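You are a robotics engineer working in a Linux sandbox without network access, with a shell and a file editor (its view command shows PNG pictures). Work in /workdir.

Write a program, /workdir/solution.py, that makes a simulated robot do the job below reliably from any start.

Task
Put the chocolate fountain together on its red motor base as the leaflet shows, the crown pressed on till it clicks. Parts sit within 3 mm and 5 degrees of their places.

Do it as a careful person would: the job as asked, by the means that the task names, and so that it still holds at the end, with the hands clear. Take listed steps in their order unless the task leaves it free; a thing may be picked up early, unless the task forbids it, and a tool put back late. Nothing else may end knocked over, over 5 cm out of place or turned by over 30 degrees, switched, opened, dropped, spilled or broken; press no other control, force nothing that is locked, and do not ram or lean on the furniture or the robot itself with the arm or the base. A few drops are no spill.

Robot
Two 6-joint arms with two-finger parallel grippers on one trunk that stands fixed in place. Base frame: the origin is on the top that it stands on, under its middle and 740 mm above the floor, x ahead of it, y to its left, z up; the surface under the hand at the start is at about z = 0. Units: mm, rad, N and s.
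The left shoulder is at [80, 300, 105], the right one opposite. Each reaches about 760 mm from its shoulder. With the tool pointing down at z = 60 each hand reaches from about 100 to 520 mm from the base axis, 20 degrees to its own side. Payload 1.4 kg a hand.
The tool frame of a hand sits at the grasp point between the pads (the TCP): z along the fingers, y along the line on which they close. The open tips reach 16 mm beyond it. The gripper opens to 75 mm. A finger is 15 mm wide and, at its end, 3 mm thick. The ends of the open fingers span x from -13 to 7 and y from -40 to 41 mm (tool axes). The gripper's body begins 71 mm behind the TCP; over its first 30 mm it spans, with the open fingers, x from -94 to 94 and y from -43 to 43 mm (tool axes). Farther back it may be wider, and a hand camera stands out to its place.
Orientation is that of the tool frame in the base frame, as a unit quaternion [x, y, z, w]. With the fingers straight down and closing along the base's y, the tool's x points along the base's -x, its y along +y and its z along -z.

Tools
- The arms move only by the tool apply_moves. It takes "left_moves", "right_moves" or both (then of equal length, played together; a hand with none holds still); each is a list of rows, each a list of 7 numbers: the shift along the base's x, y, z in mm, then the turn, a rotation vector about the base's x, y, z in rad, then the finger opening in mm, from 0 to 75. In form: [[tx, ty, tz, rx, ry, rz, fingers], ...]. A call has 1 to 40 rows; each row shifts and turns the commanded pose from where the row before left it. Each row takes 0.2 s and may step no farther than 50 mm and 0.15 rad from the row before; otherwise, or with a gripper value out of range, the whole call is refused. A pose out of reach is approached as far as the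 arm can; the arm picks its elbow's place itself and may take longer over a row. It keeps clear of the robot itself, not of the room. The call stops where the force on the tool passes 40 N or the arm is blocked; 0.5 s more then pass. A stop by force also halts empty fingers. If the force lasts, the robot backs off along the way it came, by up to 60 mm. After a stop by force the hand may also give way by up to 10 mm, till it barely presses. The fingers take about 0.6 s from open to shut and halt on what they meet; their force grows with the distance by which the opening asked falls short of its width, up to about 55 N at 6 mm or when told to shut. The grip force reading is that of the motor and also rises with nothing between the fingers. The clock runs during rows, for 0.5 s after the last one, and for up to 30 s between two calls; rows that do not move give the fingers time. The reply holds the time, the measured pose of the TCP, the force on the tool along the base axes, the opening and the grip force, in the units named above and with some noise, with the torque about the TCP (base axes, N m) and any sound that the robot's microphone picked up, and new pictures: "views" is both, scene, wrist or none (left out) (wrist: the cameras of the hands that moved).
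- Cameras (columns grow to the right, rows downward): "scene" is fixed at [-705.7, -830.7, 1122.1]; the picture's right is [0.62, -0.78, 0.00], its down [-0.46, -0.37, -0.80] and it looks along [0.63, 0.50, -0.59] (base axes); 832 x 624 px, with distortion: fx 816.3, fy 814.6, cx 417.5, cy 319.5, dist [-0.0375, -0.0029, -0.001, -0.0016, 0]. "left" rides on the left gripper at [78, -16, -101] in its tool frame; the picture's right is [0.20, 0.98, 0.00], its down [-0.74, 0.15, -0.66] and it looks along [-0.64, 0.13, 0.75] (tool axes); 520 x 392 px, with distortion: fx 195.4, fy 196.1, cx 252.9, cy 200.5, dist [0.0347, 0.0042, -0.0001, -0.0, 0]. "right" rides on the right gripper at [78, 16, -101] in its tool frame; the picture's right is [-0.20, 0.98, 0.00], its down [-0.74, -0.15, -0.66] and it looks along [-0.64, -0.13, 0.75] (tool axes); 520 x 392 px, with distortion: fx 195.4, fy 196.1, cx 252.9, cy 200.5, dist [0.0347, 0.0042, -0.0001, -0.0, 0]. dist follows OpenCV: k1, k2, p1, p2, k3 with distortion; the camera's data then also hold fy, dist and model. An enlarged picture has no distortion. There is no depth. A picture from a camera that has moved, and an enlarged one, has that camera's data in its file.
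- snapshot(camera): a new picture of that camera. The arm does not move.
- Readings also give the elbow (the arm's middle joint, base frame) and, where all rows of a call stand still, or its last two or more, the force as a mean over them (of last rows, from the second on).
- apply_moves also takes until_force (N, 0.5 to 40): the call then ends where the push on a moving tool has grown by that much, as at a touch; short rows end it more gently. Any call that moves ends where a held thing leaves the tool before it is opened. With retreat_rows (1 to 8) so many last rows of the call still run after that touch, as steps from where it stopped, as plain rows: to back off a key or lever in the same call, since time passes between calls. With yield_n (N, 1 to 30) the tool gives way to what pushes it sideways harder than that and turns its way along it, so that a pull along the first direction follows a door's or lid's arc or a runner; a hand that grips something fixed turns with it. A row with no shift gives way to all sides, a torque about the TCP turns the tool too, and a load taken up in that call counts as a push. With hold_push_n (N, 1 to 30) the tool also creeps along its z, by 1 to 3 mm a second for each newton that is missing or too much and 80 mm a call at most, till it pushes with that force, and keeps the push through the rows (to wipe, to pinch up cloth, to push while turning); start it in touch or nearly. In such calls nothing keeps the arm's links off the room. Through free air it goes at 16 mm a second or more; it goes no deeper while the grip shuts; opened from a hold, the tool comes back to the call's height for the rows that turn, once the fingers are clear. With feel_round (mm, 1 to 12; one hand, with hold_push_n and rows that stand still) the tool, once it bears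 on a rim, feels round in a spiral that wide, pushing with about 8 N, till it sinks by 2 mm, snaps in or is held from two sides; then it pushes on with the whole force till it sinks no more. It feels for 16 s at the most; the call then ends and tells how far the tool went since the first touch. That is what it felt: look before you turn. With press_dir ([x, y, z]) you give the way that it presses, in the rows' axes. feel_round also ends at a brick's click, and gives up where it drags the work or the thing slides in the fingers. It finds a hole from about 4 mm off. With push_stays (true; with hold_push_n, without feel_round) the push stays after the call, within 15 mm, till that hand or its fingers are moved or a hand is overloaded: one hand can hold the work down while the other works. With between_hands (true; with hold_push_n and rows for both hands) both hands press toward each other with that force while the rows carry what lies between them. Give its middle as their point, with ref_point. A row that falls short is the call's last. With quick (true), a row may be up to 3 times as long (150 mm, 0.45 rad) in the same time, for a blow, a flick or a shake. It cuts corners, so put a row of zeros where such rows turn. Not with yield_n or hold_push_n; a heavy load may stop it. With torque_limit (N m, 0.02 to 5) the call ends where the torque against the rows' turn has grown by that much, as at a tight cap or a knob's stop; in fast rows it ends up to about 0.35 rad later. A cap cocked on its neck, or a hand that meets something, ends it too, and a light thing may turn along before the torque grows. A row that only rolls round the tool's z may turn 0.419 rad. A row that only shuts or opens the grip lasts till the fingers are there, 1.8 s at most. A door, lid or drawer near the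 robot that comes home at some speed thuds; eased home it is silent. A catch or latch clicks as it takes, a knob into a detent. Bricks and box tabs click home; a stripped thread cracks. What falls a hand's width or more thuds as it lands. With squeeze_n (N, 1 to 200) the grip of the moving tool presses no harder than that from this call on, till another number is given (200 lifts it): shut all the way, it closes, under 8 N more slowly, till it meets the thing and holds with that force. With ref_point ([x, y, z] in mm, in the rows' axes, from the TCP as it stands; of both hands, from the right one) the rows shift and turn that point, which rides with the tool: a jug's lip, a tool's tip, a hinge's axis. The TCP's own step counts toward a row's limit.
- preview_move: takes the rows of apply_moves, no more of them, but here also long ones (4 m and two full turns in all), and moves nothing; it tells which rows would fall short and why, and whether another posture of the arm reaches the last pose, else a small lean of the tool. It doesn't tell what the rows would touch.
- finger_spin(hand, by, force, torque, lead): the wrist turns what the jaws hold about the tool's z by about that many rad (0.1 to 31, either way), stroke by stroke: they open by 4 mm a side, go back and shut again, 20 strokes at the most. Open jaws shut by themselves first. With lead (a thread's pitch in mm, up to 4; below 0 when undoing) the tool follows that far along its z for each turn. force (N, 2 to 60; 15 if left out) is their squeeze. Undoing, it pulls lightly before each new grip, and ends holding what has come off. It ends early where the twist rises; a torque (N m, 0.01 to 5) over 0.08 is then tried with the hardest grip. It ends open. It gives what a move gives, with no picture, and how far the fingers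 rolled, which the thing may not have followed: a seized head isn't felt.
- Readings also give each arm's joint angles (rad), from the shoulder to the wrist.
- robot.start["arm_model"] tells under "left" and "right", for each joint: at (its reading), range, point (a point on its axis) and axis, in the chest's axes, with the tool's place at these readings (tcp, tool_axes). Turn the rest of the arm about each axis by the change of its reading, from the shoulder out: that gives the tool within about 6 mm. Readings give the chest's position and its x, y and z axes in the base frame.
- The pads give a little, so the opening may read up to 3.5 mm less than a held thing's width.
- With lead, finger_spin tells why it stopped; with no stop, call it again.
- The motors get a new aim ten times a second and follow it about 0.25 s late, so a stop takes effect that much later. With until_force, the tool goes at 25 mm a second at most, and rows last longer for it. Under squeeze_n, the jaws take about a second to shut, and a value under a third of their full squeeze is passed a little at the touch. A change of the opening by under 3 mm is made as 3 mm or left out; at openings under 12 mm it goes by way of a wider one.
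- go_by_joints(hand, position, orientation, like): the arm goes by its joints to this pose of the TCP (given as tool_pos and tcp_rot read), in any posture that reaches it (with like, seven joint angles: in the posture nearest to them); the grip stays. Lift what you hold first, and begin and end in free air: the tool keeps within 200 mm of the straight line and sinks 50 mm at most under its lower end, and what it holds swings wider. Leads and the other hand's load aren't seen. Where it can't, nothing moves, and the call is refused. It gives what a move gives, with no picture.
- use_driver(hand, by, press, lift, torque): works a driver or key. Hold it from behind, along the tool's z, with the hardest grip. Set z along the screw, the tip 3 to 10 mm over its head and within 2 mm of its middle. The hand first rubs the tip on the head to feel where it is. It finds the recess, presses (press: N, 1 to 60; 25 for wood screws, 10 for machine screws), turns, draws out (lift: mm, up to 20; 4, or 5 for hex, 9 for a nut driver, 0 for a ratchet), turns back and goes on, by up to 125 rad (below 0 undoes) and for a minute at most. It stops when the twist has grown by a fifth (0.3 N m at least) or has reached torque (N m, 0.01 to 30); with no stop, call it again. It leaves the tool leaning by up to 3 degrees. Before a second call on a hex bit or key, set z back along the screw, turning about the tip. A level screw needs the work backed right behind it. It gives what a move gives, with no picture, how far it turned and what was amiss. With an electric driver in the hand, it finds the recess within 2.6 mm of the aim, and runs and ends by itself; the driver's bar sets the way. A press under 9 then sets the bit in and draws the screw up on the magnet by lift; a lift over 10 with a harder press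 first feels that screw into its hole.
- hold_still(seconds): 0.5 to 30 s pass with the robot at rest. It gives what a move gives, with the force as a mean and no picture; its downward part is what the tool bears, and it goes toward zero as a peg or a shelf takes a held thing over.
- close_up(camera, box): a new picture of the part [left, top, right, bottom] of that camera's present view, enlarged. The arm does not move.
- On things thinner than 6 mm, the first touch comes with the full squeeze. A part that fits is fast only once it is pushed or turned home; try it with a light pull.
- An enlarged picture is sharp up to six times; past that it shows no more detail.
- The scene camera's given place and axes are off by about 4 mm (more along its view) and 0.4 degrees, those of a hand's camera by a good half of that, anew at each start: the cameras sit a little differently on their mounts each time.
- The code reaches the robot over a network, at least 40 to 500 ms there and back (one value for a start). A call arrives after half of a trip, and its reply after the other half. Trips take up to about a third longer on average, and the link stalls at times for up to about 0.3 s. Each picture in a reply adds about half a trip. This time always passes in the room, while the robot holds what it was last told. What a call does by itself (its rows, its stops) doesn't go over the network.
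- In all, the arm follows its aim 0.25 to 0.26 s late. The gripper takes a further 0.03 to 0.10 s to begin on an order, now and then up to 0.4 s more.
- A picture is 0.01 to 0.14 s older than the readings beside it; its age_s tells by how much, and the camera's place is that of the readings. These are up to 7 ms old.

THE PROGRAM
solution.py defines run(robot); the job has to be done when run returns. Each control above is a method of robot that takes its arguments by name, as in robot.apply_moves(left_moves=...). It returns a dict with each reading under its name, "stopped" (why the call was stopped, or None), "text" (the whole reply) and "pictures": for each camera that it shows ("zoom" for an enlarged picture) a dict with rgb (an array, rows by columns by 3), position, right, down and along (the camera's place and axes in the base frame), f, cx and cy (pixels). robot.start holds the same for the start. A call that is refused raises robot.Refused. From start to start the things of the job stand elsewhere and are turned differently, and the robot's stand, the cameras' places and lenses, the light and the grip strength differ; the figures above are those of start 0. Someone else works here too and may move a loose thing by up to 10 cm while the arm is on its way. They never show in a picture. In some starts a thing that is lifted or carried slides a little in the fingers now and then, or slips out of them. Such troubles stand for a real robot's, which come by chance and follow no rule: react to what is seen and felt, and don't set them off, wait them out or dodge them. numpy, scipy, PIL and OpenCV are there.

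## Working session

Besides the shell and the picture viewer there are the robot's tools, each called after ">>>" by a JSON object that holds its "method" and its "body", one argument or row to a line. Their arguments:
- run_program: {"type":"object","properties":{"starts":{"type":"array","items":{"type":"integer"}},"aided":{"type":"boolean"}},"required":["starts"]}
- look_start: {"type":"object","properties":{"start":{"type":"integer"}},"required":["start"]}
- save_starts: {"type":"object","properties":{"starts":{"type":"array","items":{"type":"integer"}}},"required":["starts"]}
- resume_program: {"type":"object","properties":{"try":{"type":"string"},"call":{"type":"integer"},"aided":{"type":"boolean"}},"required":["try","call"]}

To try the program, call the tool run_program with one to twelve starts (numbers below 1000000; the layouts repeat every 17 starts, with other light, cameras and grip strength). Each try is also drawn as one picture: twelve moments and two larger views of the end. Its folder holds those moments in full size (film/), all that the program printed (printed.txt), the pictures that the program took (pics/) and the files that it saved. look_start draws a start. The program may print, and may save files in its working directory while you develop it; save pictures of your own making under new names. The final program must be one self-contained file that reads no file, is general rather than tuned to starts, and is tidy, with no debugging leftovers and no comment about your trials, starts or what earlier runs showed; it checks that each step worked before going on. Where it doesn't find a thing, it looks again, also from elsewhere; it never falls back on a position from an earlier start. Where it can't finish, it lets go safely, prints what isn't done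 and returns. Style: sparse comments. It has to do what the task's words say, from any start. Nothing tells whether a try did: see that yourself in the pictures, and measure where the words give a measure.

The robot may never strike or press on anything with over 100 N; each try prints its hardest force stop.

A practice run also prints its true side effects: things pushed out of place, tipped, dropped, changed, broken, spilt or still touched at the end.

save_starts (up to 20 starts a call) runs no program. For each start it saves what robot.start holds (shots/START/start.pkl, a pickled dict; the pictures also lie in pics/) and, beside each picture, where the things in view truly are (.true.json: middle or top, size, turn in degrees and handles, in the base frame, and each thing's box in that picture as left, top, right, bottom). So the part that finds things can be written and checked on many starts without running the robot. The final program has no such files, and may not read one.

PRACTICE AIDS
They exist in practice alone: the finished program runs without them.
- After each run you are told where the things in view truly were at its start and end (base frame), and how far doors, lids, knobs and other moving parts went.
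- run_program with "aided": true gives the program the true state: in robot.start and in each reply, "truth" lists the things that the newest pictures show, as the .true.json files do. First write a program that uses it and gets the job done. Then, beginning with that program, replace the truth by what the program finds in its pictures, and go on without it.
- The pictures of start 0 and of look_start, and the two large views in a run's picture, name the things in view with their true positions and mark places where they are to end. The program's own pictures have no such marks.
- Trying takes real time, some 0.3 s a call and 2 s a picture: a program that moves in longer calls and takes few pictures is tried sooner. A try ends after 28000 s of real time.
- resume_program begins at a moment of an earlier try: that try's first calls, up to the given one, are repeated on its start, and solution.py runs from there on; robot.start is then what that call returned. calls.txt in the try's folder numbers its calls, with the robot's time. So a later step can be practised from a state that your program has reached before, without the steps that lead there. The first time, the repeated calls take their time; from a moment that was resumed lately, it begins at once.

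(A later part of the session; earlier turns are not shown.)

```bash
cd /workdir && cat src/l_job.py src/m_run.py
```

```text
# Where to aim after each miss at a gate: across the arm's plane, in units of the gate's room.
SIDESTEPS = (0, 0, 1.2, -1.2, 0, 2.2, -2.2)
# Directions in a hand camera's view that the fingers leave free, and how good each is.
FRAMINGS = np.array([(0, -0.43, 1), (0.5, -0.45, 0.75), (-0.5, -0.45, 0.75), (0.85, -0.1, 0.4), (-0.85, -0.1, 0.4),
                     (1, 0.2, 0.25), (-1, 0.2, 0.25)])


def stations(camera, target):
    """Places from where a hand's camera sees a target; for each, tool poses and how well they frame it."""
    heading, distance, dip = combinations(np.arange(24) * np.pi / 12, [190, 225, 270, 340, 440], rad([12, 24, 36]))
    ways = (polar(heading) * np.cos(dip)[:, None] - np.outer(np.sin(dip), UP))[:, None]
    eyes = target - distance[:, None, None] * ways
    framing, roll = combinations(range(len(FRAMINGS)), np.arange(12) * np.pi / 6)
    sights = unit(level(FRAMINGS[framing]) + UP) @ camera.axes
    R = hand_rotation(heading, rad(73) - dip)[:, None]
    R = rot(ways * roll[:, None]) @ rot(swing(apply(R, sights), ways)) @ R
    return eyes[:, 0], eyes - R @ camera.pivot, R, np.outer(np.cos(dip), FRAMINGS[framing, 2])


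class Job(Handler):
    """Builds the fountain."""
    ATTEMPTS = 15

    def __init__(self, robot):
        super().__init__(robot)
        self.clicked, self.unseen, self.outposts = False, 0, []

    def placings(self, load, R):
        """For each of the tool's axes R: its way down onto the fountain."""
        step = STEPS[load.name]
        P, R = pose_for(load, self.parts[step.support].body.foot, UP, R)
        return P[:, None] + np.outer(np.linspace(step.hover + 12, step.seat, 4), UP), R

    def best_placing(self, arm, part, load, grip):
        lines, R = self.placings(load, hand_rotation(HEADINGS, np.arccos(-load.axis[2])))
        merit = self.space(arm, [part], self.stack[0].body.foot).merit(lines, R[:, None], grip.open)
        spare = arm.solve(lines[:, 0] + 20 * unit(level(lines[:, 0] - arm.chain.foot)), R)[1]
        merit = np.minimum(merit, np.maximum(spare / 0.22, 0.03))
        return merit.max(), R[merit.argmax()]

    def finishes(self, part):
        """The arms and grips that can put a part on, with their merits."""
        options = [(self.best_placing(arm, part, grip.load, grip)[0] * 0.9 ** rank * self.whim(), arm, grip)
                   for arm in self.arms for rank, grip in enumerate(STEPS[part.name].grips)]
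        return [option for option in options if option[0] > 0]

    def fetch(self, part):
        """Gets a part into a hand that can put it on, if need be by way of another place."""
        for last in (False, False, True):
            finishes = self.finishes(part)
            options = [(merit * self.best_grasp(self.around(arm, part), part.body, grip)[0], arm, grip)
                       for merit, arm, grip in finishes]
            merit, arm, grip = max(options, key=lambda option: option[0], default=(0, None, None))
            if merit > (0 if last or part.on else 0.22 * max(finishes, key=lambda f: f[0], default=[1])[0]):
                self.take(arm, part, grip)
                return arm
            if last or part.on:
                break
            self.relay(part, finishes)
            self.rest()
        raise Trouble("no hand can both take the %s and put it on" % part.name)

    def rest(self):
        for arm in sorted(self.arms, key=lambda arm: norm(level(arm.pose()[0] - self.stack[0].guess.foot))
                          if self.stack[0].guess else 0):
            if not arm.load:
                self.park(arm)

    def watch(self, worker, postures, target):
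        """Brings the free hand to where its camera adds most to what the other cameras see of a place."""
        arm, posture = self.other(worker), postures[len(postures) // 3]
        eyes, P, R, framing = stations(arm.camera, target)
        space = self.space(arm, postures=list(postures))
        merit = space.merit(P.reshape(-1, 1, 3), R.reshape(-1, 1, 3, 3), 75).reshape(framing.shape) * framing
        best = np.arange(len(eyes)), merit.argmax(1)
        goals, merit = arm.solve(P[best], R[best])[0], merit[best]
        points = target + np.array([20 * polar(a) + z * UP for a in (0.0, 2.1, 4.2) for z in (-30, -10, 10)])
        blockers = [MAST, *worker.blockers(posture)]

        def clear(eye, hiders):
            return 1 - np.any([b.blocks(points, eye) for b in hiders], 0).mean()

        def sight(eye):
            return np.eye(3) - np.outer(unit(target - eye), unit(target - eye))

        known = np.diag([0.01, 0.01, 0.15]) + sum(0.5 * sight(eye) for eye in self.outposts[-1:])
        if worker.load and worker.load.name != "auger":
            p, axes = worker.pose(posture)
            known += sight(p + axes @ worker.camera.pivot)
        scene = self.scene.aim().eye
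        for i in np.flatnonzero(merit > 0):
            free = clear(eyes[i], blockers)
            info = known + free * min(225 / norm(target - eyes[i]), 0.95) ** 2 * sight(eyes[i])
            info += 0.3 * clear(scene, [*blockers, Balls(*arm.balls(goals[i], 75))]) ** 2 * sight(scene)
            merit[i] *= self.whim() * free / np.trace(np.linalg.inv(info)[:2, :2]) ** 0.8
        for i in np.argsort(-merit)[:4]:
            if merit[i] > 0 and self.space(arm).route(goals[i], 75) is not None:
                arm.width = 75
                self.travel(arm, goals[i])
                self.outposts += [eyes[i]] * bool(worker.load)
                return [arm.camera]
        return []

    def offset(self, part):
        """A part's height on its support, its sideways error where it goes in, and its lean."""
        step = STEPS[part.name]
        body, support = part.body, self.parts[step.support].body
        height = (body.foot - support.foot) @ support.axis
        probe = step.mouth + max(step.gates[-1][0] - height, 0) * (part.name == "auger")
        return height, level(body.at(probe) - support.at(height + probe)), norm(body.axis - support.axis)

    def observe(self, cameras, part, near=False):
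        support = self.parts[STEPS[part.name].support]
        part.loosen(0.3)
        support.rock()
        focus = support.body.at(support.body.shape.height) if near and part.name == "auger" else None
        there, held = [], []
        for camera in cameras:
            found = self.look(camera, support, part, doubts=(0, 2.5) if any(held) else (0, 2.5, 7), focus=focus)
            there, held = there + found[:1], held + found[1:]
        self.unseen = 0 if any(held) else self.unseen + (False in held)
        if self.unseen > 2:
            raise Trouble("the %s has shifted in the fingers" % part.name)
        return any(there)

    def split(self, arm, v):
        """A level vector's shares along and across an arm's plane."""
        return (v @ about(UP, arm.q[0]))[:2]

    def shift(self, arm, height, along=0.0, across=0.0, straighten=False, free=True):
        """Takes the load to a height, and along and across the arm's plane, with as few joints as will do."""
        (p, R), body, now = arm.pose(), arm.load.body, self.offset(arm.load)[0]
        centre, ahead = body.at(STEPS[body.name].mouth), polar(arm.q[0])
        side, lean = np.cross(UP, ahead), swing(body.axis, UP)
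        turn = about(UP, across / ((centre - arm.chain.foot) @ ahead)) @ rot(lean if straighten else side * (lean @ side))
        goal = centre + along * ahead + across * side + (height - now) * UP
        arm.glide(goal + turn @ (p - centre), turn @ R, stride=5, free=free)

    def probe(self, arm, cameras, gate):
        """Lowers the load past an edge; tells whether it got through or came to rest on it."""
        part = arm.load
        for depth in STEPS[part.name].depths:
            self.shift(arm, gate - depth, free=False)
            self.trace(part, -gate)
            if self.offset(part)[0] < gate - depth + 4:
                self.observe(cameras, part, True)
            height, error, _ = self.offset(part)
            if height > gate - depth + 4 or norm(error) > 8:
                break
        else:
            return True
        if part.name == "auger" and abs(height - gate) < 6:
            # Resting on the rim fixes the height, and with it the depth along the camera's line of sight.
            row = shifted(part.body.foot)[2] @ (part.jacobian() - self.parts["tower"].jacobian())
            self.belief.learn(row, gate - height, 0.5)
        return False

    def pass_gate(self, arm, cameras, gate, room):
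        """Lines the load up just above an edge and lowers it past; returns whether it got through."""
        part, step = arm.load, STEPS[arm.load.name]
        aim, misses, tries = np.array([-0.4, 0]), 0, 0
        for i in range(45):
            self.observe(cameras, part, i % 4 > 0)
            height, error, _ = self.offset(part)
            if height < gate - step.depths[-1] + 4:
                if norm(error) > 8:
                    raise Trouble("the %s went past the fountain" % part.name)
                return True
            along, across = self.split(arm, error) - aim
            allowed = (0.55 * room + 0.04 * misses) * (1 + 0.1 * tries)
            upright = norm(level(part.body.axis)) < 0.02 + 0.002 * tries
            self.trace(part, gate)
            if height > gate + 3 + 3 * room or abs(across) > allowed or abs(along) > allowed + 0.4 or not upright:
                self.shift(arm, max(gate + 2.5, height - 30), -along, -across * (abs(across) > allowed), not upright)
                tries += 1
                continue
            if self.probe(arm, cameras, gate):
                return True
            if step.guided and gate == step.gates[-1][0]:
                return False
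            if misses == len(SIDESTEPS):
                break
            slide = self.split(arm, self.offset(part)[1])[0]
            aim = np.array([-np.sign(slide) * (0.9, 0.3, 1.4, -0.3)[misses % 4], min(room, 1.8) * SIDESTEPS[misses]])
            misses, tries = misses + 1, 0
            self.shift(arm, gate + 2.5, aim[0] - slide)
        raise Trouble("the %s would not go on" % part.name)

    def confine(self, part, height):
        """A point of the auger that is inside the tower cannot be far from the tower's axis."""
        tower = self.parts["tower"]
        for way in (EX, EY):
            point, body = part.body.at(height), tower.body
            miss = way @ (body.at((point - body.foot) @ body.axis) - point)
            part.loosen(max(abs(miss) - 2, 0))
            self.belief.learn(way @ shifted(point)[:3] @ (part.jacobian() - tower.jacobian()), miss, 1.3)

    def sink(self, arm, cameras):
        """Lowers the auger down the tower, keeping it in the middle."""
        part, goal = arm.load, np.inf
        for _ in range(10):
            for inside in (0, SHAPES["tower"].height - self.offset(part)[0]):
                self.confine(part, inside)
            height, error, _ = self.offset(part)
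            self.trace(part, 1)
            if height < PIN + 33:
                return
            stuck = height > goal + 10
            self.shift(arm, height + (8 if stuck else -5), *self.split(arm, -error), norm(level(part.body.axis)) > 0.015)
            goal = max(self.offset(part)[0] - 25, PIN + 8)
            self.shift(arm, goal, free=False)
            self.observe(cameras, part)
        raise Trouble("the auger sticks in the tower")

    def find_pin(self, arm, cameras):
        """Swings the auger's foot about inside the tower, dabbing, until its socket sinks over the drive pin."""
        part = arm.load
        for i in range(30):
            if i % 6 == 0:
                self.observe(cameras, part)
            base, tower = self.stack[0].body, self.parts["tower"].body
            aim = base.at(base.shape.height + 3) + 0.7 * np.sqrt(i) * polar(2.4 * i)
            p, R = pose_for(part.local, aim, unit(tower.at(tower.shape.height) - aim), arm.pose()[1])
            for drop in (0, 11):
                arm.glide(p - drop * UP, R, stride=5, free=False)
            self.trace(part, i)
            if self.offset(part)[0] < PIN - 4:
                self.observe(cameras, part)
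                if self.offset(part)[0] < PIN - 3.5:
                    return
        raise Trouble("the auger would not go on its pin")

    def over_fountain(self, part, reach):
        height, error, _ = self.offset(part)
        return norm(error) < reach and height < STEPS[part.name].hover + 8

    def put_on(self, arm):
        part, step = arm.load, STEPS[arm.load.name]
        support, R, threaded = self.parts[step.support], arm.pose()[1], self.over_fountain(part, 12)
        if not threaded:
            merit, R = self.best_placing(arm, part, part.local, arm.grip)
            if merit <= 0:
                raise Trouble("the %s cannot be brought over the fountain" % part.name)
        lines, R = self.placings(part.local, R[None])
        postures = arm.solve(lines[0], np.repeat(R, lines.shape[1], 0))[0]
        if not threaded:
            self.travel(arm, postures[0])
        cameras = self.watch(arm, postures, support.body.at(step.gates[0][0] + step.mouth)) + [arm.camera, self.scene]
        self.unseen = 0
        self.stack[0].loosen(1.5)
        if not any([self.observe(cameras, part) for _ in range(2)]):
            raise Lost(self.stack[0])
        if not threaded:
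            arm.glide(*pose_for(part.local, support.body.at(step.hover), UP, R[0]))
        if all(self.pass_gate(arm, cameras, *gate) for gate in step.gates):
            if part.name == "auger":
                self.sink(arm, cameras)
                self.checkpoint("pin")
                self.find_pin(arm, cameras)
            self.shift(arm, step.stop, free=False)
        self.trace(part, 0)
        return cameras

    def press(self, arm):
        """Presses the crown down harder and harder until it clicks."""
        self.checkpoint("press")
        arm.fingers(0, squeeze_n=200)
        rest = arm.command
        for force in (4, 8, 12, 16, 20, 24, 28, 31, 34, 37):
            if not self.snapped(arm):
                arm.push(rest, arm.load.body.middle, force)
                self.trace(arm.load, force)
        arm.push(rest, arm.load.body.middle, 0)

    def snapped(self, arm):
        self.clicked = self.clicked or "snap" in arm.heard or "click" in arm.heard
        return self.clicked

    def inspect(self, part, cameras):
        """Tells whether a part is in its place on the fountain, or None if it is not on it at all."""
        step, support = STEPS[part.name], self.parts[STEPS[part.name].support]
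        part.put(Body(part.name, step.seat * UP), Part.SEATED, 1.5, support)
        support.rock()
        for camera in cameras:
            self.look(camera, support, doubts=(0,))
        choices = [Body(part.name, support.body.at(height), support.body.axis) for height in step.rests]
        best, views = self.likeliest(part, cameras, choices)
        if best is None:
            return None
        part.put(Body(part.name, step.rests[best] * UP), Part.ASKEW, 1.0 if part.name == "auger" else 1.5, support)
        for camera, view in views:
            self.measure(camera, view, part, (0, 2.5))
        self.trace(part, -1)
        height, error, lean = self.offset(part)
        if abs(height - step.seat) > 2.8 or norm(error) > 6 or lean > 0.075:
            return False
        part.put(Body(part.name, step.seat * UP), Part.SEATED, 1.5, support)
        for camera, view in views:
            self.measure(camera, view, part, (0,))
        return True

    def search(self, part):
        """Looks for a part on the fountain, then on the table; tells whether it is in its place."""
        step, foot, placed = STEPS[part.name], self.stack[0].body.foot, None
        if part.lifted:
            idle = max(self.arms, key=lambda arm: abs(norm(arm.chain.foot - foot) - 480))
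            cameras = self.watch(idle, [idle.q], self.parts[step.support].body.at(step.gates[-1][0] + step.mouth))
            placed = self.inspect(part, cameras + [self.scene])
        if placed is None and not self.find([part]):
            self.stack[0].lost = bool(self.stack[1:])
            raise Trouble("the %s is nowhere to be seen" % part.name)
        return placed

    def attempt(self, part):
        """One go at a part; it returns only with the part in its place."""
        step = STEPS[part.name]
        arm = next((arm for arm in self.arms if arm.load), None)
        if arm is None:
            if self.stack[0].lost and not self.find_fountain():
                raise Trouble("the motor base is nowhere to be seen")
            if not part.lost and not part.on and self.settle(self.scene).sees(part.body.cloud(15)).all():
                part.lost = self.look(self.scene, part)[0] is False
            if part.lost and self.search(part) and (part.name != "crown" or self.clicked):
                return
            self.rest()
            arm = self.fetch(part)
            arm.heard = ""
        cameras = self.put_on(arm)
        if part.name == "crown":
            self.press(arm)
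        part.put(Body(part.name, step.seat * UP), Part.SEATED, 1.5, self.parts[step.support])
        self.let_go(arm)
        if not self.inspect(part, cameras) or part.name == "crown" and not self.snapped(arm):
            raise Lost(part)

    def lift_off(self, arm):
        """Raises the load off the fountain; once it is free it may go aslant."""
        step = STEPS[arm.load.name]
        if self.offset(arm.load)[0] < step.gates[0][0] - 3:
            self.shift(arm, step.gates[0][0] + 5, free=False)
        for along in (0, -60, 40):
            with contextlib.suppress(OutOfReach):
                return self.shift(arm, step.hover + 15, along, free=False)

    def unload(self, arm, firm):
        """Leaves the load on the fountain if it is far enough on, or else sets it down beside it."""
        part, step = arm.load, STEPS[arm.load.name]
        height = self.offset(part)[0]
        far_on = step.rests[-1] + (3 if part.name == "auger" else -3) if firm else step.gates[0][0] + 3
        if self.over_fountain(part, 12) and height < far_on:
            self.snapped(arm)
            part.put(Body(part.name, height * UP), Part.ASKEW, 1.5, self.parts[step.support])
            part.lost = True
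            return self.let_go(arm)
        if self.over_fountain(part, 45):
            self.lift_off(arm)
        self.put_aside(arm)

    def recover(self, trouble):
        """Empties the hands and takes them out of the way; a part that is lined up and firmly held may stay."""
        self.setbacks += 1
        if isinstance(trouble, Lost):
            trouble.part.lost = True
        stay = trouble and not isinstance(trouble, OutOfReach) and self.setbacks % 3 and not self.stack[0].lost
        for arm in self.arms:
            firm = arm.load and self.check_load(arm)
            if arm.load:
                if not (stay and firm and self.over_fountain(arm.load, 12)):
                    self.unload(arm, firm)
            elif arm.width < 75:
                arm.fingers(max(arm.width, arm.grip.open))
                self.withdraw(arm)
                arm.width = 75
        self.rest()

    def install(self, part):
        self.setbacks, self.outposts, trouble = 0, [], None
        for _ in range(self.ATTEMPTS):
            try:
                if trouble:
                    self.recover(trouble)
                if part not in self.stack:
                    self.attempt(part)
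                    self.stack.append(part)
                return self.rest()
            except Trouble as new:
                trouble = new
            self.note("TROUBLE", trouble)
        raise trouble

    def give_up(self):
        for _ in range(3):
            try:
                return self.recover(None)
            except (Trouble, self.robot.Refused):
                pass

    def survey(self):
        self.rise()
        self.find(list(self.parts.values()), first=True)
        corners = [arm.chain.foot for arm in self.arms] + [point for part in self.known() for point in part.body.cloud(25)]
        self.borders = ConvexHull(np.array(corners)[:, :2]).equations

    def trace(self, *a):
        pass

    def note(self, *a):
        pass

    def checkpoint(self, tag):
        pass
def run(robot):
    job = Job(robot)
    try:
        job.survey()
        for name in STEPS:
            job.install(job.parts[name])
        print("The fountain is put together and its crown has clicked.")
    except (Trouble, robot.Refused) as trouble:
        job.give_up()
        left = [name for name in STEPS if job.parts[name] not in job.stack]
        print("Stopped, because %s. Not put on: %s." % (trouble, ", ".join(left) or "nothing"))
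```

```bash
cd /workdir && cat src/a_base.py src/b_shapes.py src/c_kin.py src/d_vision.py
```

```text
"""Assembles the chocolate fountain: basin, tower, three tiers, auger, crown."""
import contextlib
import functools

import cv2
import numpy as np
from scipy.linalg import block_diag
from scipy.sparse.csgraph import dijkstra
from scipy.spatial import ConvexHull, KDTree
from scipy.spatial.transform import Rotation

EX, EY, UP = np.eye(3)
FLIP = np.diag([-1.0, 1.0, -1.0])
RNG = np.random.default_rng(0)
norm = np.linalg.norm
rad = np.radians


class Trouble(Exception):
    """A step did not work out."""


class OutOfReach(Trouble):
    """A hand cannot go where it should."""


class Lost(Trouble):
    """A part has to be looked for again."""

    def __init__(self, part):
        super().__init__("the %s is not where it should be" % part.name)
        self.part = part


def unit(v):
    return v / np.maximum(norm(v, axis=-1, keepdims=True), 1e-12)


def rot(w):
    w = np.asarray(w, float)
    return Rotation.from_rotvec(w.reshape(-1, 3)).as_matrix().reshape(w.shape[:-1] + (3, 3))


def rotvec(R):
    return Rotation.from_matrix(R).as_rotvec()


def about(axis, angle):
    return rot(np.multiply.outer(angle, axis))


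def apply(R, v):
    return np.einsum("...ij,...j->...i", R, v)


def swing(a, b):
    """Rotation vector of the shortest turn from direction a to direction b."""
    c = np.cross(a, b)
    return unit(c) * np.arctan2(norm(c, axis=-1), (a * b).sum(-1))[..., None]


def level(v):
    return np.asarray(v, float) * [1, 1, 0]


def bearing(v):
    return np.arctan2(v[..., 1], v[..., 0])


def polar(angle):
    return np.stack([np.cos(angle), np.sin(angle), np.zeros_like(angle)], -1)


def combinations(*values):
    return [grid.ravel() for grid in np.meshgrid(*values, indexing="ij")]


def batches(array, size):
    return np.split(array, range(size, len(array), size))


def shifted(point):
    """Turns a twist (shift, turn) about the origin into the same twist about a point."""
    A = np.eye(6)
    A[:3, 3:] = np.cross(np.eye(3), point).T
    return A


def hand_rotation(heading, tilt):
    """Tool axes with the fingers leaning from straight down towards a heading."""
    return about(UP, heading) @ about(EY, -np.asarray(tilt)) @ FLIP


class Shape:
    """A turned part: its section as (radius, height), anticlockwise.
    A third entry marks a crisp edge (1), or the start of a ribbed stretch that has an outline only from afar (2)."""

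    def __init__(self, *section):
        self.rz = np.array([v[:2] for v in section], float)
        self.crisp, self.ribbed = (np.array([v[2:] == (mark,) for v in section]) for mark in (1, 2))
        self.step = np.roll(self.rz, -1, 0) - self.rz
        self.normal = unit(self.step[:, ::-1] * [1, -1])
        self.radius, self.height = self.rz.max(0)

    @functools.cache
    def cloud(self, spacing):
        """Points all over the surface."""
        rings = []
        for start, step in zip(self.rz, self.step):
            for r, z in np.linspace(start, start + step, int(norm(step) / spacing) + 1, endpoint=False):
                if all(np.hypot(r - a, z - b) > spacing / 3 for a, b in rings):
                    rings.append((r, z))
        return np.vstack([r * polar(np.linspace(0, 2 * np.pi, int(7 * r / spacing) + 2)[1:]) + z * UP for r, z in rings])

    def contour(self, rho, h, spacing):
        """Points, tangents and outward directions of the edges seen from (rho, 0, h)."""
        rows = []
        for i, (r, z) in enumerate(self.rz):
            before, after = self.normal[i - 1], self.normal[i]
            if self.ribbed[i] and spacing < 2.5:
                continue
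            if r > 0:
                n = max(int(2 * np.pi * r / spacing), 12)
                phi = (np.arange(n) + 0.5) * 2 * np.pi / n
                f0, f1 = (m[0] * (rho * np.cos(phi) - r) + m[1] * (h - z) > 0 for m in (before, after))
                phi = phi[(f0 != f1) | (f0 & self.crisp[i])]
                rows.append(np.broadcast_arrays(r, z, phi, 0, 1, 0, *unit(before + after)))
            length = norm(self.step[i])
            if after[0] > 0.05 and length > 3:
                cos = (r - after[1] * (h - z) / after[0]) / rho
                if abs(cos) < 0.97:
                    n = max(int(length / spacing), 1)
                    rr, zz = (self.rz[i] + np.outer((np.arange(n) + 0.5) / n, self.step[i])).T
                    dr, dz = self.step[i] / length
                    for phi in (np.arccos(cos), -np.arccos(cos)):
                        rows.append(np.broadcast_arrays(rr, zz, phi, dr, 0, dz, *after))
        r, z, phi, tr, tp, tz, nr, nz = np.hstack([np.array(row, float) for row in rows])
        c, s = np.cos(phi), np.sin(phi)
        return (np.c_[r * c, r * s, z], np.c_[tr * c - tp * s, tr * s + tp * c, tz], np.c_[nr * c, nr * s, nz])

    def blocks(self, X, D):
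        """Which of the sight lines X + t D (0 < t < 1) meet the part."""
        (nr, nz), c = self.normal.T, (self.normal * self.rz).sum(1)
        dd, xd, xx = ((a[:, :2] * b[:, :2]).sum(1)[:, None] for a, b in ((D, D), (X, D), (X, X)))
        u, v = c - nz * X[:, 2:], -nz * D[:, 2:]
        A, B, C = nr ** 2 * dd - v * v, nr ** 2 * xd - u * v, nr ** 2 * xx - u * u
        root = np.sqrt(np.maximum(B * B - A * C, 0))
        hit = np.zeros(len(X), bool)
        for t in (-B + root, -B - root):
            t = t / np.where(np.abs(A) < 1e-9, 1e-9, A)
            r = np.sqrt(np.maximum(dd * t * t + 2 * xd * t + xx, 0)) - self.rz[:, 0]
            z = X[:, 2:] + t * D[:, 2:] - self.rz[:, 1]
            s = (r * self.step[:, 0] + z * self.step[:, 1]) / (self.step ** 2).sum(1)
            hit |= ((t > 0) & (t < 1) & (s >= 0) & (s <= 1) & (np.abs(r * nr + z * nz) < 0.02)).any(1)
        return hit


def tier_shape(bore, *dome):
    return Shape(*dome, (bore + 2.5, 21.1, 1), (bore + 2.5, 33.05, 1), (bore, 33.05, 1), (bore, 18.55, 1),
                 (dome[-1][0] - 1, dome[-1][1] - 2), (dome[0][0] - 2, 0))


SHAPES = {
    "base": Shape((0, 0), (66, 0), (66, 3.2), (70, 3.2), (74, 11.5), (66, 62), (61.4, 66), (7.9, 66, 1), (7.9, 86.5),
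                  (6.7, 88), (4, 88, 1), (4, 99.8), (2.6, 101), (0, 101)),
    "basin": Shape((8.6, 0, 1), (62, 0), (70.8, 5.2), (83.3, 32.5), (87, 35.4), (87, 36.1, 1), (81.4, 34.6, 1),
                   (70.5, 8.3, 1), (12.8, 2.1, 1), (12.8, 18.1, 1), (11.8, 19.1, 1), (8.6, 19.1, 1)),
    "tower": Shape((13.3, 0, 1), (24.5, 0, 1), (24.5, 61.7, 1), (22, 61.7), (22, 93.7, 1), (19.5, 93.7),
                   (19.5, 123.75, 1), (17, 123.75), (17, 154, 1), (13.3, 154, 1)),
    "large": tier_shape(22.5, (60, 0, 1), (58, 8.15, 1), (42, 17)),
    "medium": tier_shape(20, (49, 0, 1), (47.6, 6.2), (36.6, 17.6)),
    "small": tier_shape(17.5, (38, 0, 1), (36, 7.5), (29.8, 17.3)),
    "auger": Shape((4.8, 0, 1), (11.35, 0, 1), (11.35, 16, 1), (10.8, 16, 2), (10.8, 117, 2), (6, 124), (6, 160, 1),
                   (0, 160), (0, 14), (4.8, 14)),
    "crown": Shape((18.35, 0, 1), (20, 0, 1), (20, 19.8, 1), (17.3, 19.8, 1), (16.4, 18.9, 1), (16.4, 12.2),
                   (8.1, 12.2, 1), (8.1, 9.6, 1), (17.5, 9.6), (17.5, 0.9, 1)),
}
# The parts that can lie on their side, and the height of their axis then.
SIDES = dict(auger=11.3, tower=23.5, crown=20)


class Body:
    """A part in space: the middle of its underside and the direction of its axis."""

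    def __init__(self, name, foot, axis=UP):
        self.name, self.shape = name, SHAPES[name]
        self.foot, self.axis = np.array(foot, float), unit(np.array(axis, float))

    def at(self, height):
        return self.foot + height * self.axis

    @property
    def middle(self):
        return self.at(self.shape.height / 2)

    @property
    def lying(self):
        return abs(self.axis[2]) < 0.7

    def moved(self, R=np.eye(3), shift=0.0, pivot=0.0):
        return Body(self.name, R @ (self.foot - pivot) + pivot + shift, R @ self.axis)

    def frame(self, eye):
        side = unit(np.cross(self.axis, eye - self.foot + 1e-6))
        return np.array([np.cross(side, self.axis), side, self.axis])

    def cloud(self, spacing):
        return self.shape.cloud(spacing) @ self.frame(self.foot + [1, 2, 3]) + self.foot

    def contour(self, eye, spacing):
        F = self.frame(eye)
        rho, _, h = F @ (eye - self.foot)
        points, tangents, outward = self.shape.contour(rho, h, spacing)
        return points @ F + self.foot, tangents @ F, outward @ F

    def blocks(self, X, eye):
        F = self.frame(eye)
        return self.shape.blocks((X - self.foot) @ F.T, (eye - X) @ F.T)


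def resting(name, place, axis=UP):
    """A part on the table with its middle over a place: on an end or on its side, whichever is nearer the axis."""
    half = SHAPES[name].height / 2
    axis, height = (unit(level(axis)), SIDES[name]) if abs(axis[2]) < 0.7 else (np.sign(axis[2]) * UP, half)
    return Body(name, level(place) + height * UP - half * axis, axis)


class Hull:
    """A convex piece of the robot that may hide things."""

    def __init__(self, corners):
        self.planes = ConvexHull(corners).equations

    def blocks(self, X, eye):
        n, c = self.planes[:, :3], self.planes[:, 3]
        rate = (eye - X) @ n.T
        t = -(X @ n.T + c) / np.where(np.abs(rate) < 1e-9, 1e-9, rate)
        return np.where(rate < 0, t, 0).max(1, initial=0) < np.where(rate >= 0, t, 1).min(1, initial=1)


class Balls:
    def __init__(self, centres, radii):
        self.centres, self.radii = centres, radii

    def blocks(self, X, eye):
        d, c = X - eye, self.centres - eye
        dd, dc, cc = (d * d).sum(1)[:, None], d @ c.T, (c * c).sum(1)
        t = np.clip(dc / dd, 0, 1)
        return ((cc - 2 * t * dc + t * t * dd < self.radii ** 2) & (cc > self.radii ** 2)).any(1)


class Chain:
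    """Kinematics of one arm; angles count from upper arm upright, forearm ahead, fingers down."""
    UPPER = np.array([0, 0, 264.0])
    FORE = np.array([245.0, 0, 60])
    WRIST = np.array([0, 0, -74.0])
    TOOL = np.array([44.0, 0, 166.3])
    SHOULDER = np.array([20.0, 0, 105])
    ZERO = np.array([0, 0, 1, 1, 1, 0]) * np.pi / 2
    USED = [0, 1, 3, 4, 5, 6]

    def __init__(self, model):
        self.foot = level(model["point"][0])
        s = np.sign(model["axis"][0][2])
        self.sign = np.array([s, 1, 1, 1, -s, -s])
        ends = np.array([self.angles(e) for e in np.array(model["range"]).T])
        self.low, self.high = ends.min(0), ends.max(0)

    def angles(self, reading):
        return self.sign * (np.asarray(reading)[self.USED] - self.ZERO)

    def links(self, q):
        """Shoulder, elbow, wrist, roll centre, TCP and the tool's axes."""
        q = np.asarray(q)
        R = about(UP, q[..., 0])
        points = [self.foot + R @ self.SHOULDER]
        for i, link in enumerate((self.UPPER, self.FORE, self.WRIST)):
            R = R @ about(EY, q[..., i + 1])
            points.append(points[-1] + R @ link)
        R = R @ about(EX, q[..., 4]) @ about(UP, q[..., 5]) @ FLIP
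        return points + [points[-1] + R @ self.TOOL, R]

    def forward(self, q):
        return self.links(q)[-2:]

    def screws(self, q):
        """The twist that each joint gives the hand, and the lever of the hand's weight about it."""
        shoulder, elbow, wrist, centre, _, R = self.links(q)
        plane = about(UP, q[..., 0])
        pitch = plane[..., 1]
        side = (plane @ about(EY, q[..., 1:4].sum(-1)))[..., 0]
        axes = np.stack(np.broadcast_arrays(UP, pitch, pitch, pitch, side, -R[..., 2]), -2)
        points = np.stack(np.broadcast_arrays(self.foot, shoulder, elbow, wrist, centre, centre), -2)
        weight = (centre + 80 * R[..., 2])[..., None, :]
        lever = (np.cross(weight - points, -UP) * axes).sum(-1) / 1000
        return np.concatenate([np.cross(points, axes), axes], -1), lever

    def inverse(self, p, R):
        """Joint angles for TCP poses, and how far they stay from the joints' and the reach's limits."""
        w = p - R @ self.TOOL - self.foot
        yaw = np.arctan2(w[..., 1], w[..., 0])
        M = about(UP, -yaw) @ R @ FLIP
        pitch = np.arctan2(M[..., 0, 2], M[..., 2, 2])
        out = np.hypot(w[..., 0], w[..., 1])
        x = out - self.SHOULDER[0] - self.WRIST[2] * np.sin(pitch)
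        z = w[..., 2] - self.SHOULDER[2] - self.WRIST[2] * np.cos(pitch)
        a, b, d = norm(self.UPPER), norm(self.FORE), np.hypot(x, z)
        bend = np.arccos(np.clip((d * d - a * a - b * b) / (2 * a * b), -1, 1))
        q2 = np.arctan2(x, z) - np.arctan2(b * np.sin(bend), a + b * np.cos(bend))
        q3 = bend - np.arctan2(self.FORE[0], self.FORE[2])
        q = np.stack([yaw, q2, q3, pitch - q2 - q3, -np.arcsin(np.clip(M[..., 1, 2], -1, 1)),
                      np.arctan2(M[..., 1, 0], M[..., 1, 1])], -1)
        room = np.minimum(q - self.low, self.high - q).min(-1)
        return q, np.minimum.reduce([room, (bend - 0.4) / 2, (out - 60) / 200])


class View:
    """A picture with its camera and the things that may block its sight."""
    BINS = 8

    def __init__(self, picture, blockers=()):
        self.rgb = np.asarray(picture["rgb"], np.uint8)
        self.eye = np.array(picture["position"], float)
        self.axes = np.array([picture[k] for k in ("right", "down", "along")], float)
        self.f = np.array([picture["f"], picture.get("fy", picture["f"])], float)
        self.centre = np.array([picture["cx"], picture["cy"]], float)
        self.dist = np.array(picture.get("dist", np.zeros(5)), float)
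        self.size = np.array(self.rgb.shape[1::-1])
        self.image = (255 * (np.arange(256) / 255) ** 0.7).astype(np.float32)[self.rgb]
        self.blockers = list(blockers)

    def project(self, P):
        c = (P - self.eye) @ self.axes.T
        xy = np.clip(c[..., :2] / np.maximum(c[..., 2:], 1e-6), -2, 2)
        x, y = xy[..., 0], xy[..., 1]
        k1, k2, p1, p2, k3 = self.dist
        r2 = x * x + y * y
        g = 1 + r2 * (k1 + r2 * (k2 + r2 * k3))
        uv = np.stack([x * g + 2 * p1 * x * y + p2 * (r2 + 2 * x * x), y * g + p1 * (r2 + 2 * y * y) + 2 * p2 * x * y], -1)
        return np.where(c[..., 2:] > 1, uv * self.f + self.centre, -1e4)

    def inside(self, uv, border=3):
        return ((uv > border) & (uv < self.size - 1 - border)).all(-1)

    def sees(self, P, others=()):
        seen = self.inside(self.project(P))
        for b in [*self.blockers, *others]:
            if seen.any():
                seen[seen] = ~b.blocks(P[seen], self.eye)
        return seen

    def scale(self, point):
        """Pixels per millimetre at a point."""
        return self.f[0] / max((point - self.eye) @ self.axes[2], 20)

    def sample(self, image, uv):
        flat = uv.reshape(-1, uv.shape[-2], 2).astype(np.float32)
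        out = cv2.remap(image, flat[..., 0], flat[..., 1], cv2.INTER_LINEAR, borderMode=cv2.BORDER_REPLICATE)
        return out.reshape(uv.shape[:-1] + image.shape[2:])

    def lookup(self, mask, P):
        """Which points fall on a mask's pixels."""
        uv = self.project(P)
        inside = self.inside(uv)
        u, v = np.moveaxis(np.rint(uv).astype(int) * inside[..., None], -1, 0)
        return inside & (mask[v, u] > 0)

    @functools.lru_cache(2)
    def ridges(self):
        """The strength and direction of the edges, thinned to one pixel."""
        smooth = cv2.GaussianBlur(self.image, (0, 0), 0.8)
        gx, gy = (cv2.Sobel(smooth, -1, *d) / 8 for d in ((1, 0), (0, 1)))
        xx, xy, yy = (gx * gx).mean(2), (gx * gy).mean(2), (gy * gy).mean(2)
        angle, power = np.arctan2(2 * xy, xx - yy) / 2, np.hypot(2 * xy, xx - yy)
        grid = np.indices(angle.shape, np.float32)[::-1].transpose(1, 2, 0)
        step = np.stack([np.cos(angle), np.sin(angle)], -1)
        ridge = power >= np.maximum(self.sample(power, grid + step), self.sample(power, grid - step))
        return ridge * power / (power + 16), angle

    @functools.lru_cache(12)
    def edge_map(self, tolerance):
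        """For each direction, how near a pixel lies to an edge of that direction, less what is usual around it."""
        (strength, angle), layers = self.ridges(), []
        for k in range(self.BINS):
            thin = strength * np.square(np.square(np.square(np.cos(angle - k * np.pi / self.BINS))))
            near = cv2.GaussianBlur(cv2.dilate(thin, np.ones((tolerance + 1,) * 2)), (0, 0), 0.4 * tolerance)
            layers.append(np.rint(100 * near - 70 * cv2.blur(near, (6 * tolerance + 1,) * 2)).astype(np.int8))
        return np.array(layers)

    def edge_score(self, uv, normals, tolerance):
        k = np.round(np.arctan2(normals[:, 1], normals[:, 0]) * self.BINS / np.pi).astype(int) % self.BINS
        u, v = (np.clip(np.rint(uv[..., i]).astype(int), 0, self.size[i] - 1) for i in (0, 1))
        return self.edge_map(tolerance)[k, v, u] * self.inside(uv, 1) / 100


class Outline:
    """The visible edges of some bodies in a view, and how they shift as the bodies move about a pivot."""

    def __init__(self, view, bodies, others, pivot, pitch):
        parts = [b.contour(view.eye, pitch / view.scale(b.middle)) for b in bodies]
        P, T, N = (np.vstack(a) for a in zip(*parts))
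        seen = view.sees(P + 0.25 * N, [*bodies, *others])
        self.points, T = P[seen], T[seen]
        self.uv = view.project(self.points)
        slope = np.stack([(view.project(self.points + 0.01 * e) - self.uv) * 100 for e in np.eye(3)], -1)
        self.tangent = unit(apply(slope, T))
        self.normal = self.tangent[:, ::-1] * [1, -1]
        self.motion = np.concatenate([slope, np.cross((self.points - pivot)[:, None], slope)], -1)
        self.across = np.einsum("ni,nij->nj", self.normal, self.motion)

    def edges(self, view, reach):
        """Offsets and strengths of the edges in the picture along each normal."""
        d = np.arange(-reach - 2, reach + 2.1, 0.5)
        uv = self.uv[:, None] + d[:, None] * self.normal[:, None]
        line = sum(view.sample(view.image, uv + t * self.tangent[:, None]) for t in (-1.5, 0, 1.5)) / 3
        line = cv2.GaussianBlur(line, (7, 1), 1.2)
        g = norm(line[:, 2:] - line[:, :-2], axis=2) / np.sqrt(3)
        a, b, c = g[:, :-2], g[:, 1:-1], g[:, 2:]
        offset = d[2:-2] + 0.25 * np.clip((a - c) / np.minimum(a - 2 * b + c, -1e-6), -2, 2)
        shoulder = cv2.dilate(g, np.ones((1, 9)))[:, 1:-1]
        return offset, ((b >= a) & (b > c) & (b > 0.45 * shoulder)) * b * b / (b * b + 9)


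class Match:
    """Bodies fitted to a view: their twist from the guess, its information, and the share of edges found."""

    def __init__(self, guess, pivot, twist, info=None, score=0.0, count=0):
        self.guess, self.pivot, self.twist, self.info, self.score, self.count = guess, pivot, twist, info, score, count
        self.bodies = [self.carry(b) for b in guess]

    def carry(self, body):
        return body.moved(rot(self.twist[3:]), self.twist[:3], self.pivot)


def polish(view, bodies, others, pivot, prior, twist):
    """Pulls the outline onto the nearest edges."""
    for width in (2.5, 1.5, 1.0):
        line = Outline(view, Match(bodies, pivot, twist).bodies, others, pivot + twist[:3], 3.0)
        if len(line.uv) < 12:
            return Match(bodies, pivot, twist, np.zeros((6, 6)))
        offset, strength = line.edges(view, 2 * width + 1)
        rows, step = np.arange(len(offset)), np.zeros(6)
        for _ in range(5):
            weights = strength * np.exp(-0.5 * ((offset - (line.across @ step)[:, None]) / (0.7 * width)) ** 2)
            pick = weights.argmax(1)
            weight = weights[rows, pick]
            info = line.across.T @ (weight[:, None] * line.across) * 0.5
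            step = np.linalg.solve(info + prior, line.across.T @ (weight * offset[rows, pick]) * 0.5 - prior @ twist)
        twist = np.r_[twist[:3] + step[:3], rotvec(rot(step[3:]) @ rot(twist[3:]))]
    return Match(bodies, pivot, twist, info, weight.mean(), len(weight))


def fit(view, bodies, spread, others=(), pivot=None):
    """Fits bodies as one rigid thing; spread holds the doubt in their shift and their turn about the pivot."""
    pivot = bodies[0].middle if pivot is None else pivot
    cov = np.diag(np.square(spread)) if np.ndim(spread) == 1 else spread
    prior = np.linalg.inv(cov)
    pitch = max(3.0, max(b.shape.radius * view.scale(b.middle) for b in bodies) / 9)
    line = Outline(view, bodies, others, pivot, pitch)
    if len(line.uv) < 12:
        return Match(bodies, pivot, np.zeros(6), np.zeros((6, 6)))
    extent = np.sqrt(np.einsum("ni,ij,nj->n", line.across, cov, line.across).mean())
    seeds = [np.zeros(6)]
    if extent > 1.5:
        twists = RNG.multivariate_normal(np.zeros(6), cov, 3000)
        stiffness = line.across.T @ line.across / len(line.uv)
        for tolerance in [t for t in (16, 8, 4) if t < extent / 1.5] + [2, 2]:
            moves = ((some @ line.motion.reshape(-1, 6).T).reshape(len(some), -1, 2) for some in batches(twists, 300))
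            score = np.concatenate([view.edge_score(line.uv + move, line.normal, tolerance).mean(1) for move in moves])
            score -= 0.003 * ((twists @ prior) * twists).sum(1)
            best = twists[np.argsort(-score)[:60]]
            jitter = np.linalg.inv(stiffness / (0.45 * tolerance) ** 2 + 4 * prior)
            twists = np.vstack([best, np.repeat(best, 20, 0) + RNG.multivariate_normal(np.zeros(6), jitter, 1200)])
        seeds = [best[0]]
        for t in best:
            if len(seeds) < 3 and all((t - s) @ stiffness @ (t - s) > 4 for s in seeds):
                seeds.append(t)
        seeds.append(np.zeros(6))
    matches = [polish(view, bodies, others, pivot, prior, s) for s in seeds]
    most = max(m.count for m in matches) or 1
    best = max(matches, key=lambda m: m.score * min(1, 1.3 * m.count / most) - 0.002 * m.twist @ prior @ m.twist)
    return polish(view, bodies, others, pivot, prior, best.twist)


FINGER = np.array([(6, 0, 17), (-9, 0, 17), (6, 4, 17), (-9, 4, 17), (8, -1, -58), (8, 26, -58), (-70, -1, -58),
                   (-70, 26, -58), (8, 24, -42), (-60, 0, -35)], float)
PALM = np.array([(x, y, z) for x in (-94, 10) for y in (-46, 46) for z in (-57, -190)], float)


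def hand_hulls(p, R, opening):
    fingers = [(FINGER + [0, opening / 2, 0]) * [1, s, 1] for s in (1, -1)]
    return [Hull(corners @ R.T + p) for corners in fingers + [PALM]]
```

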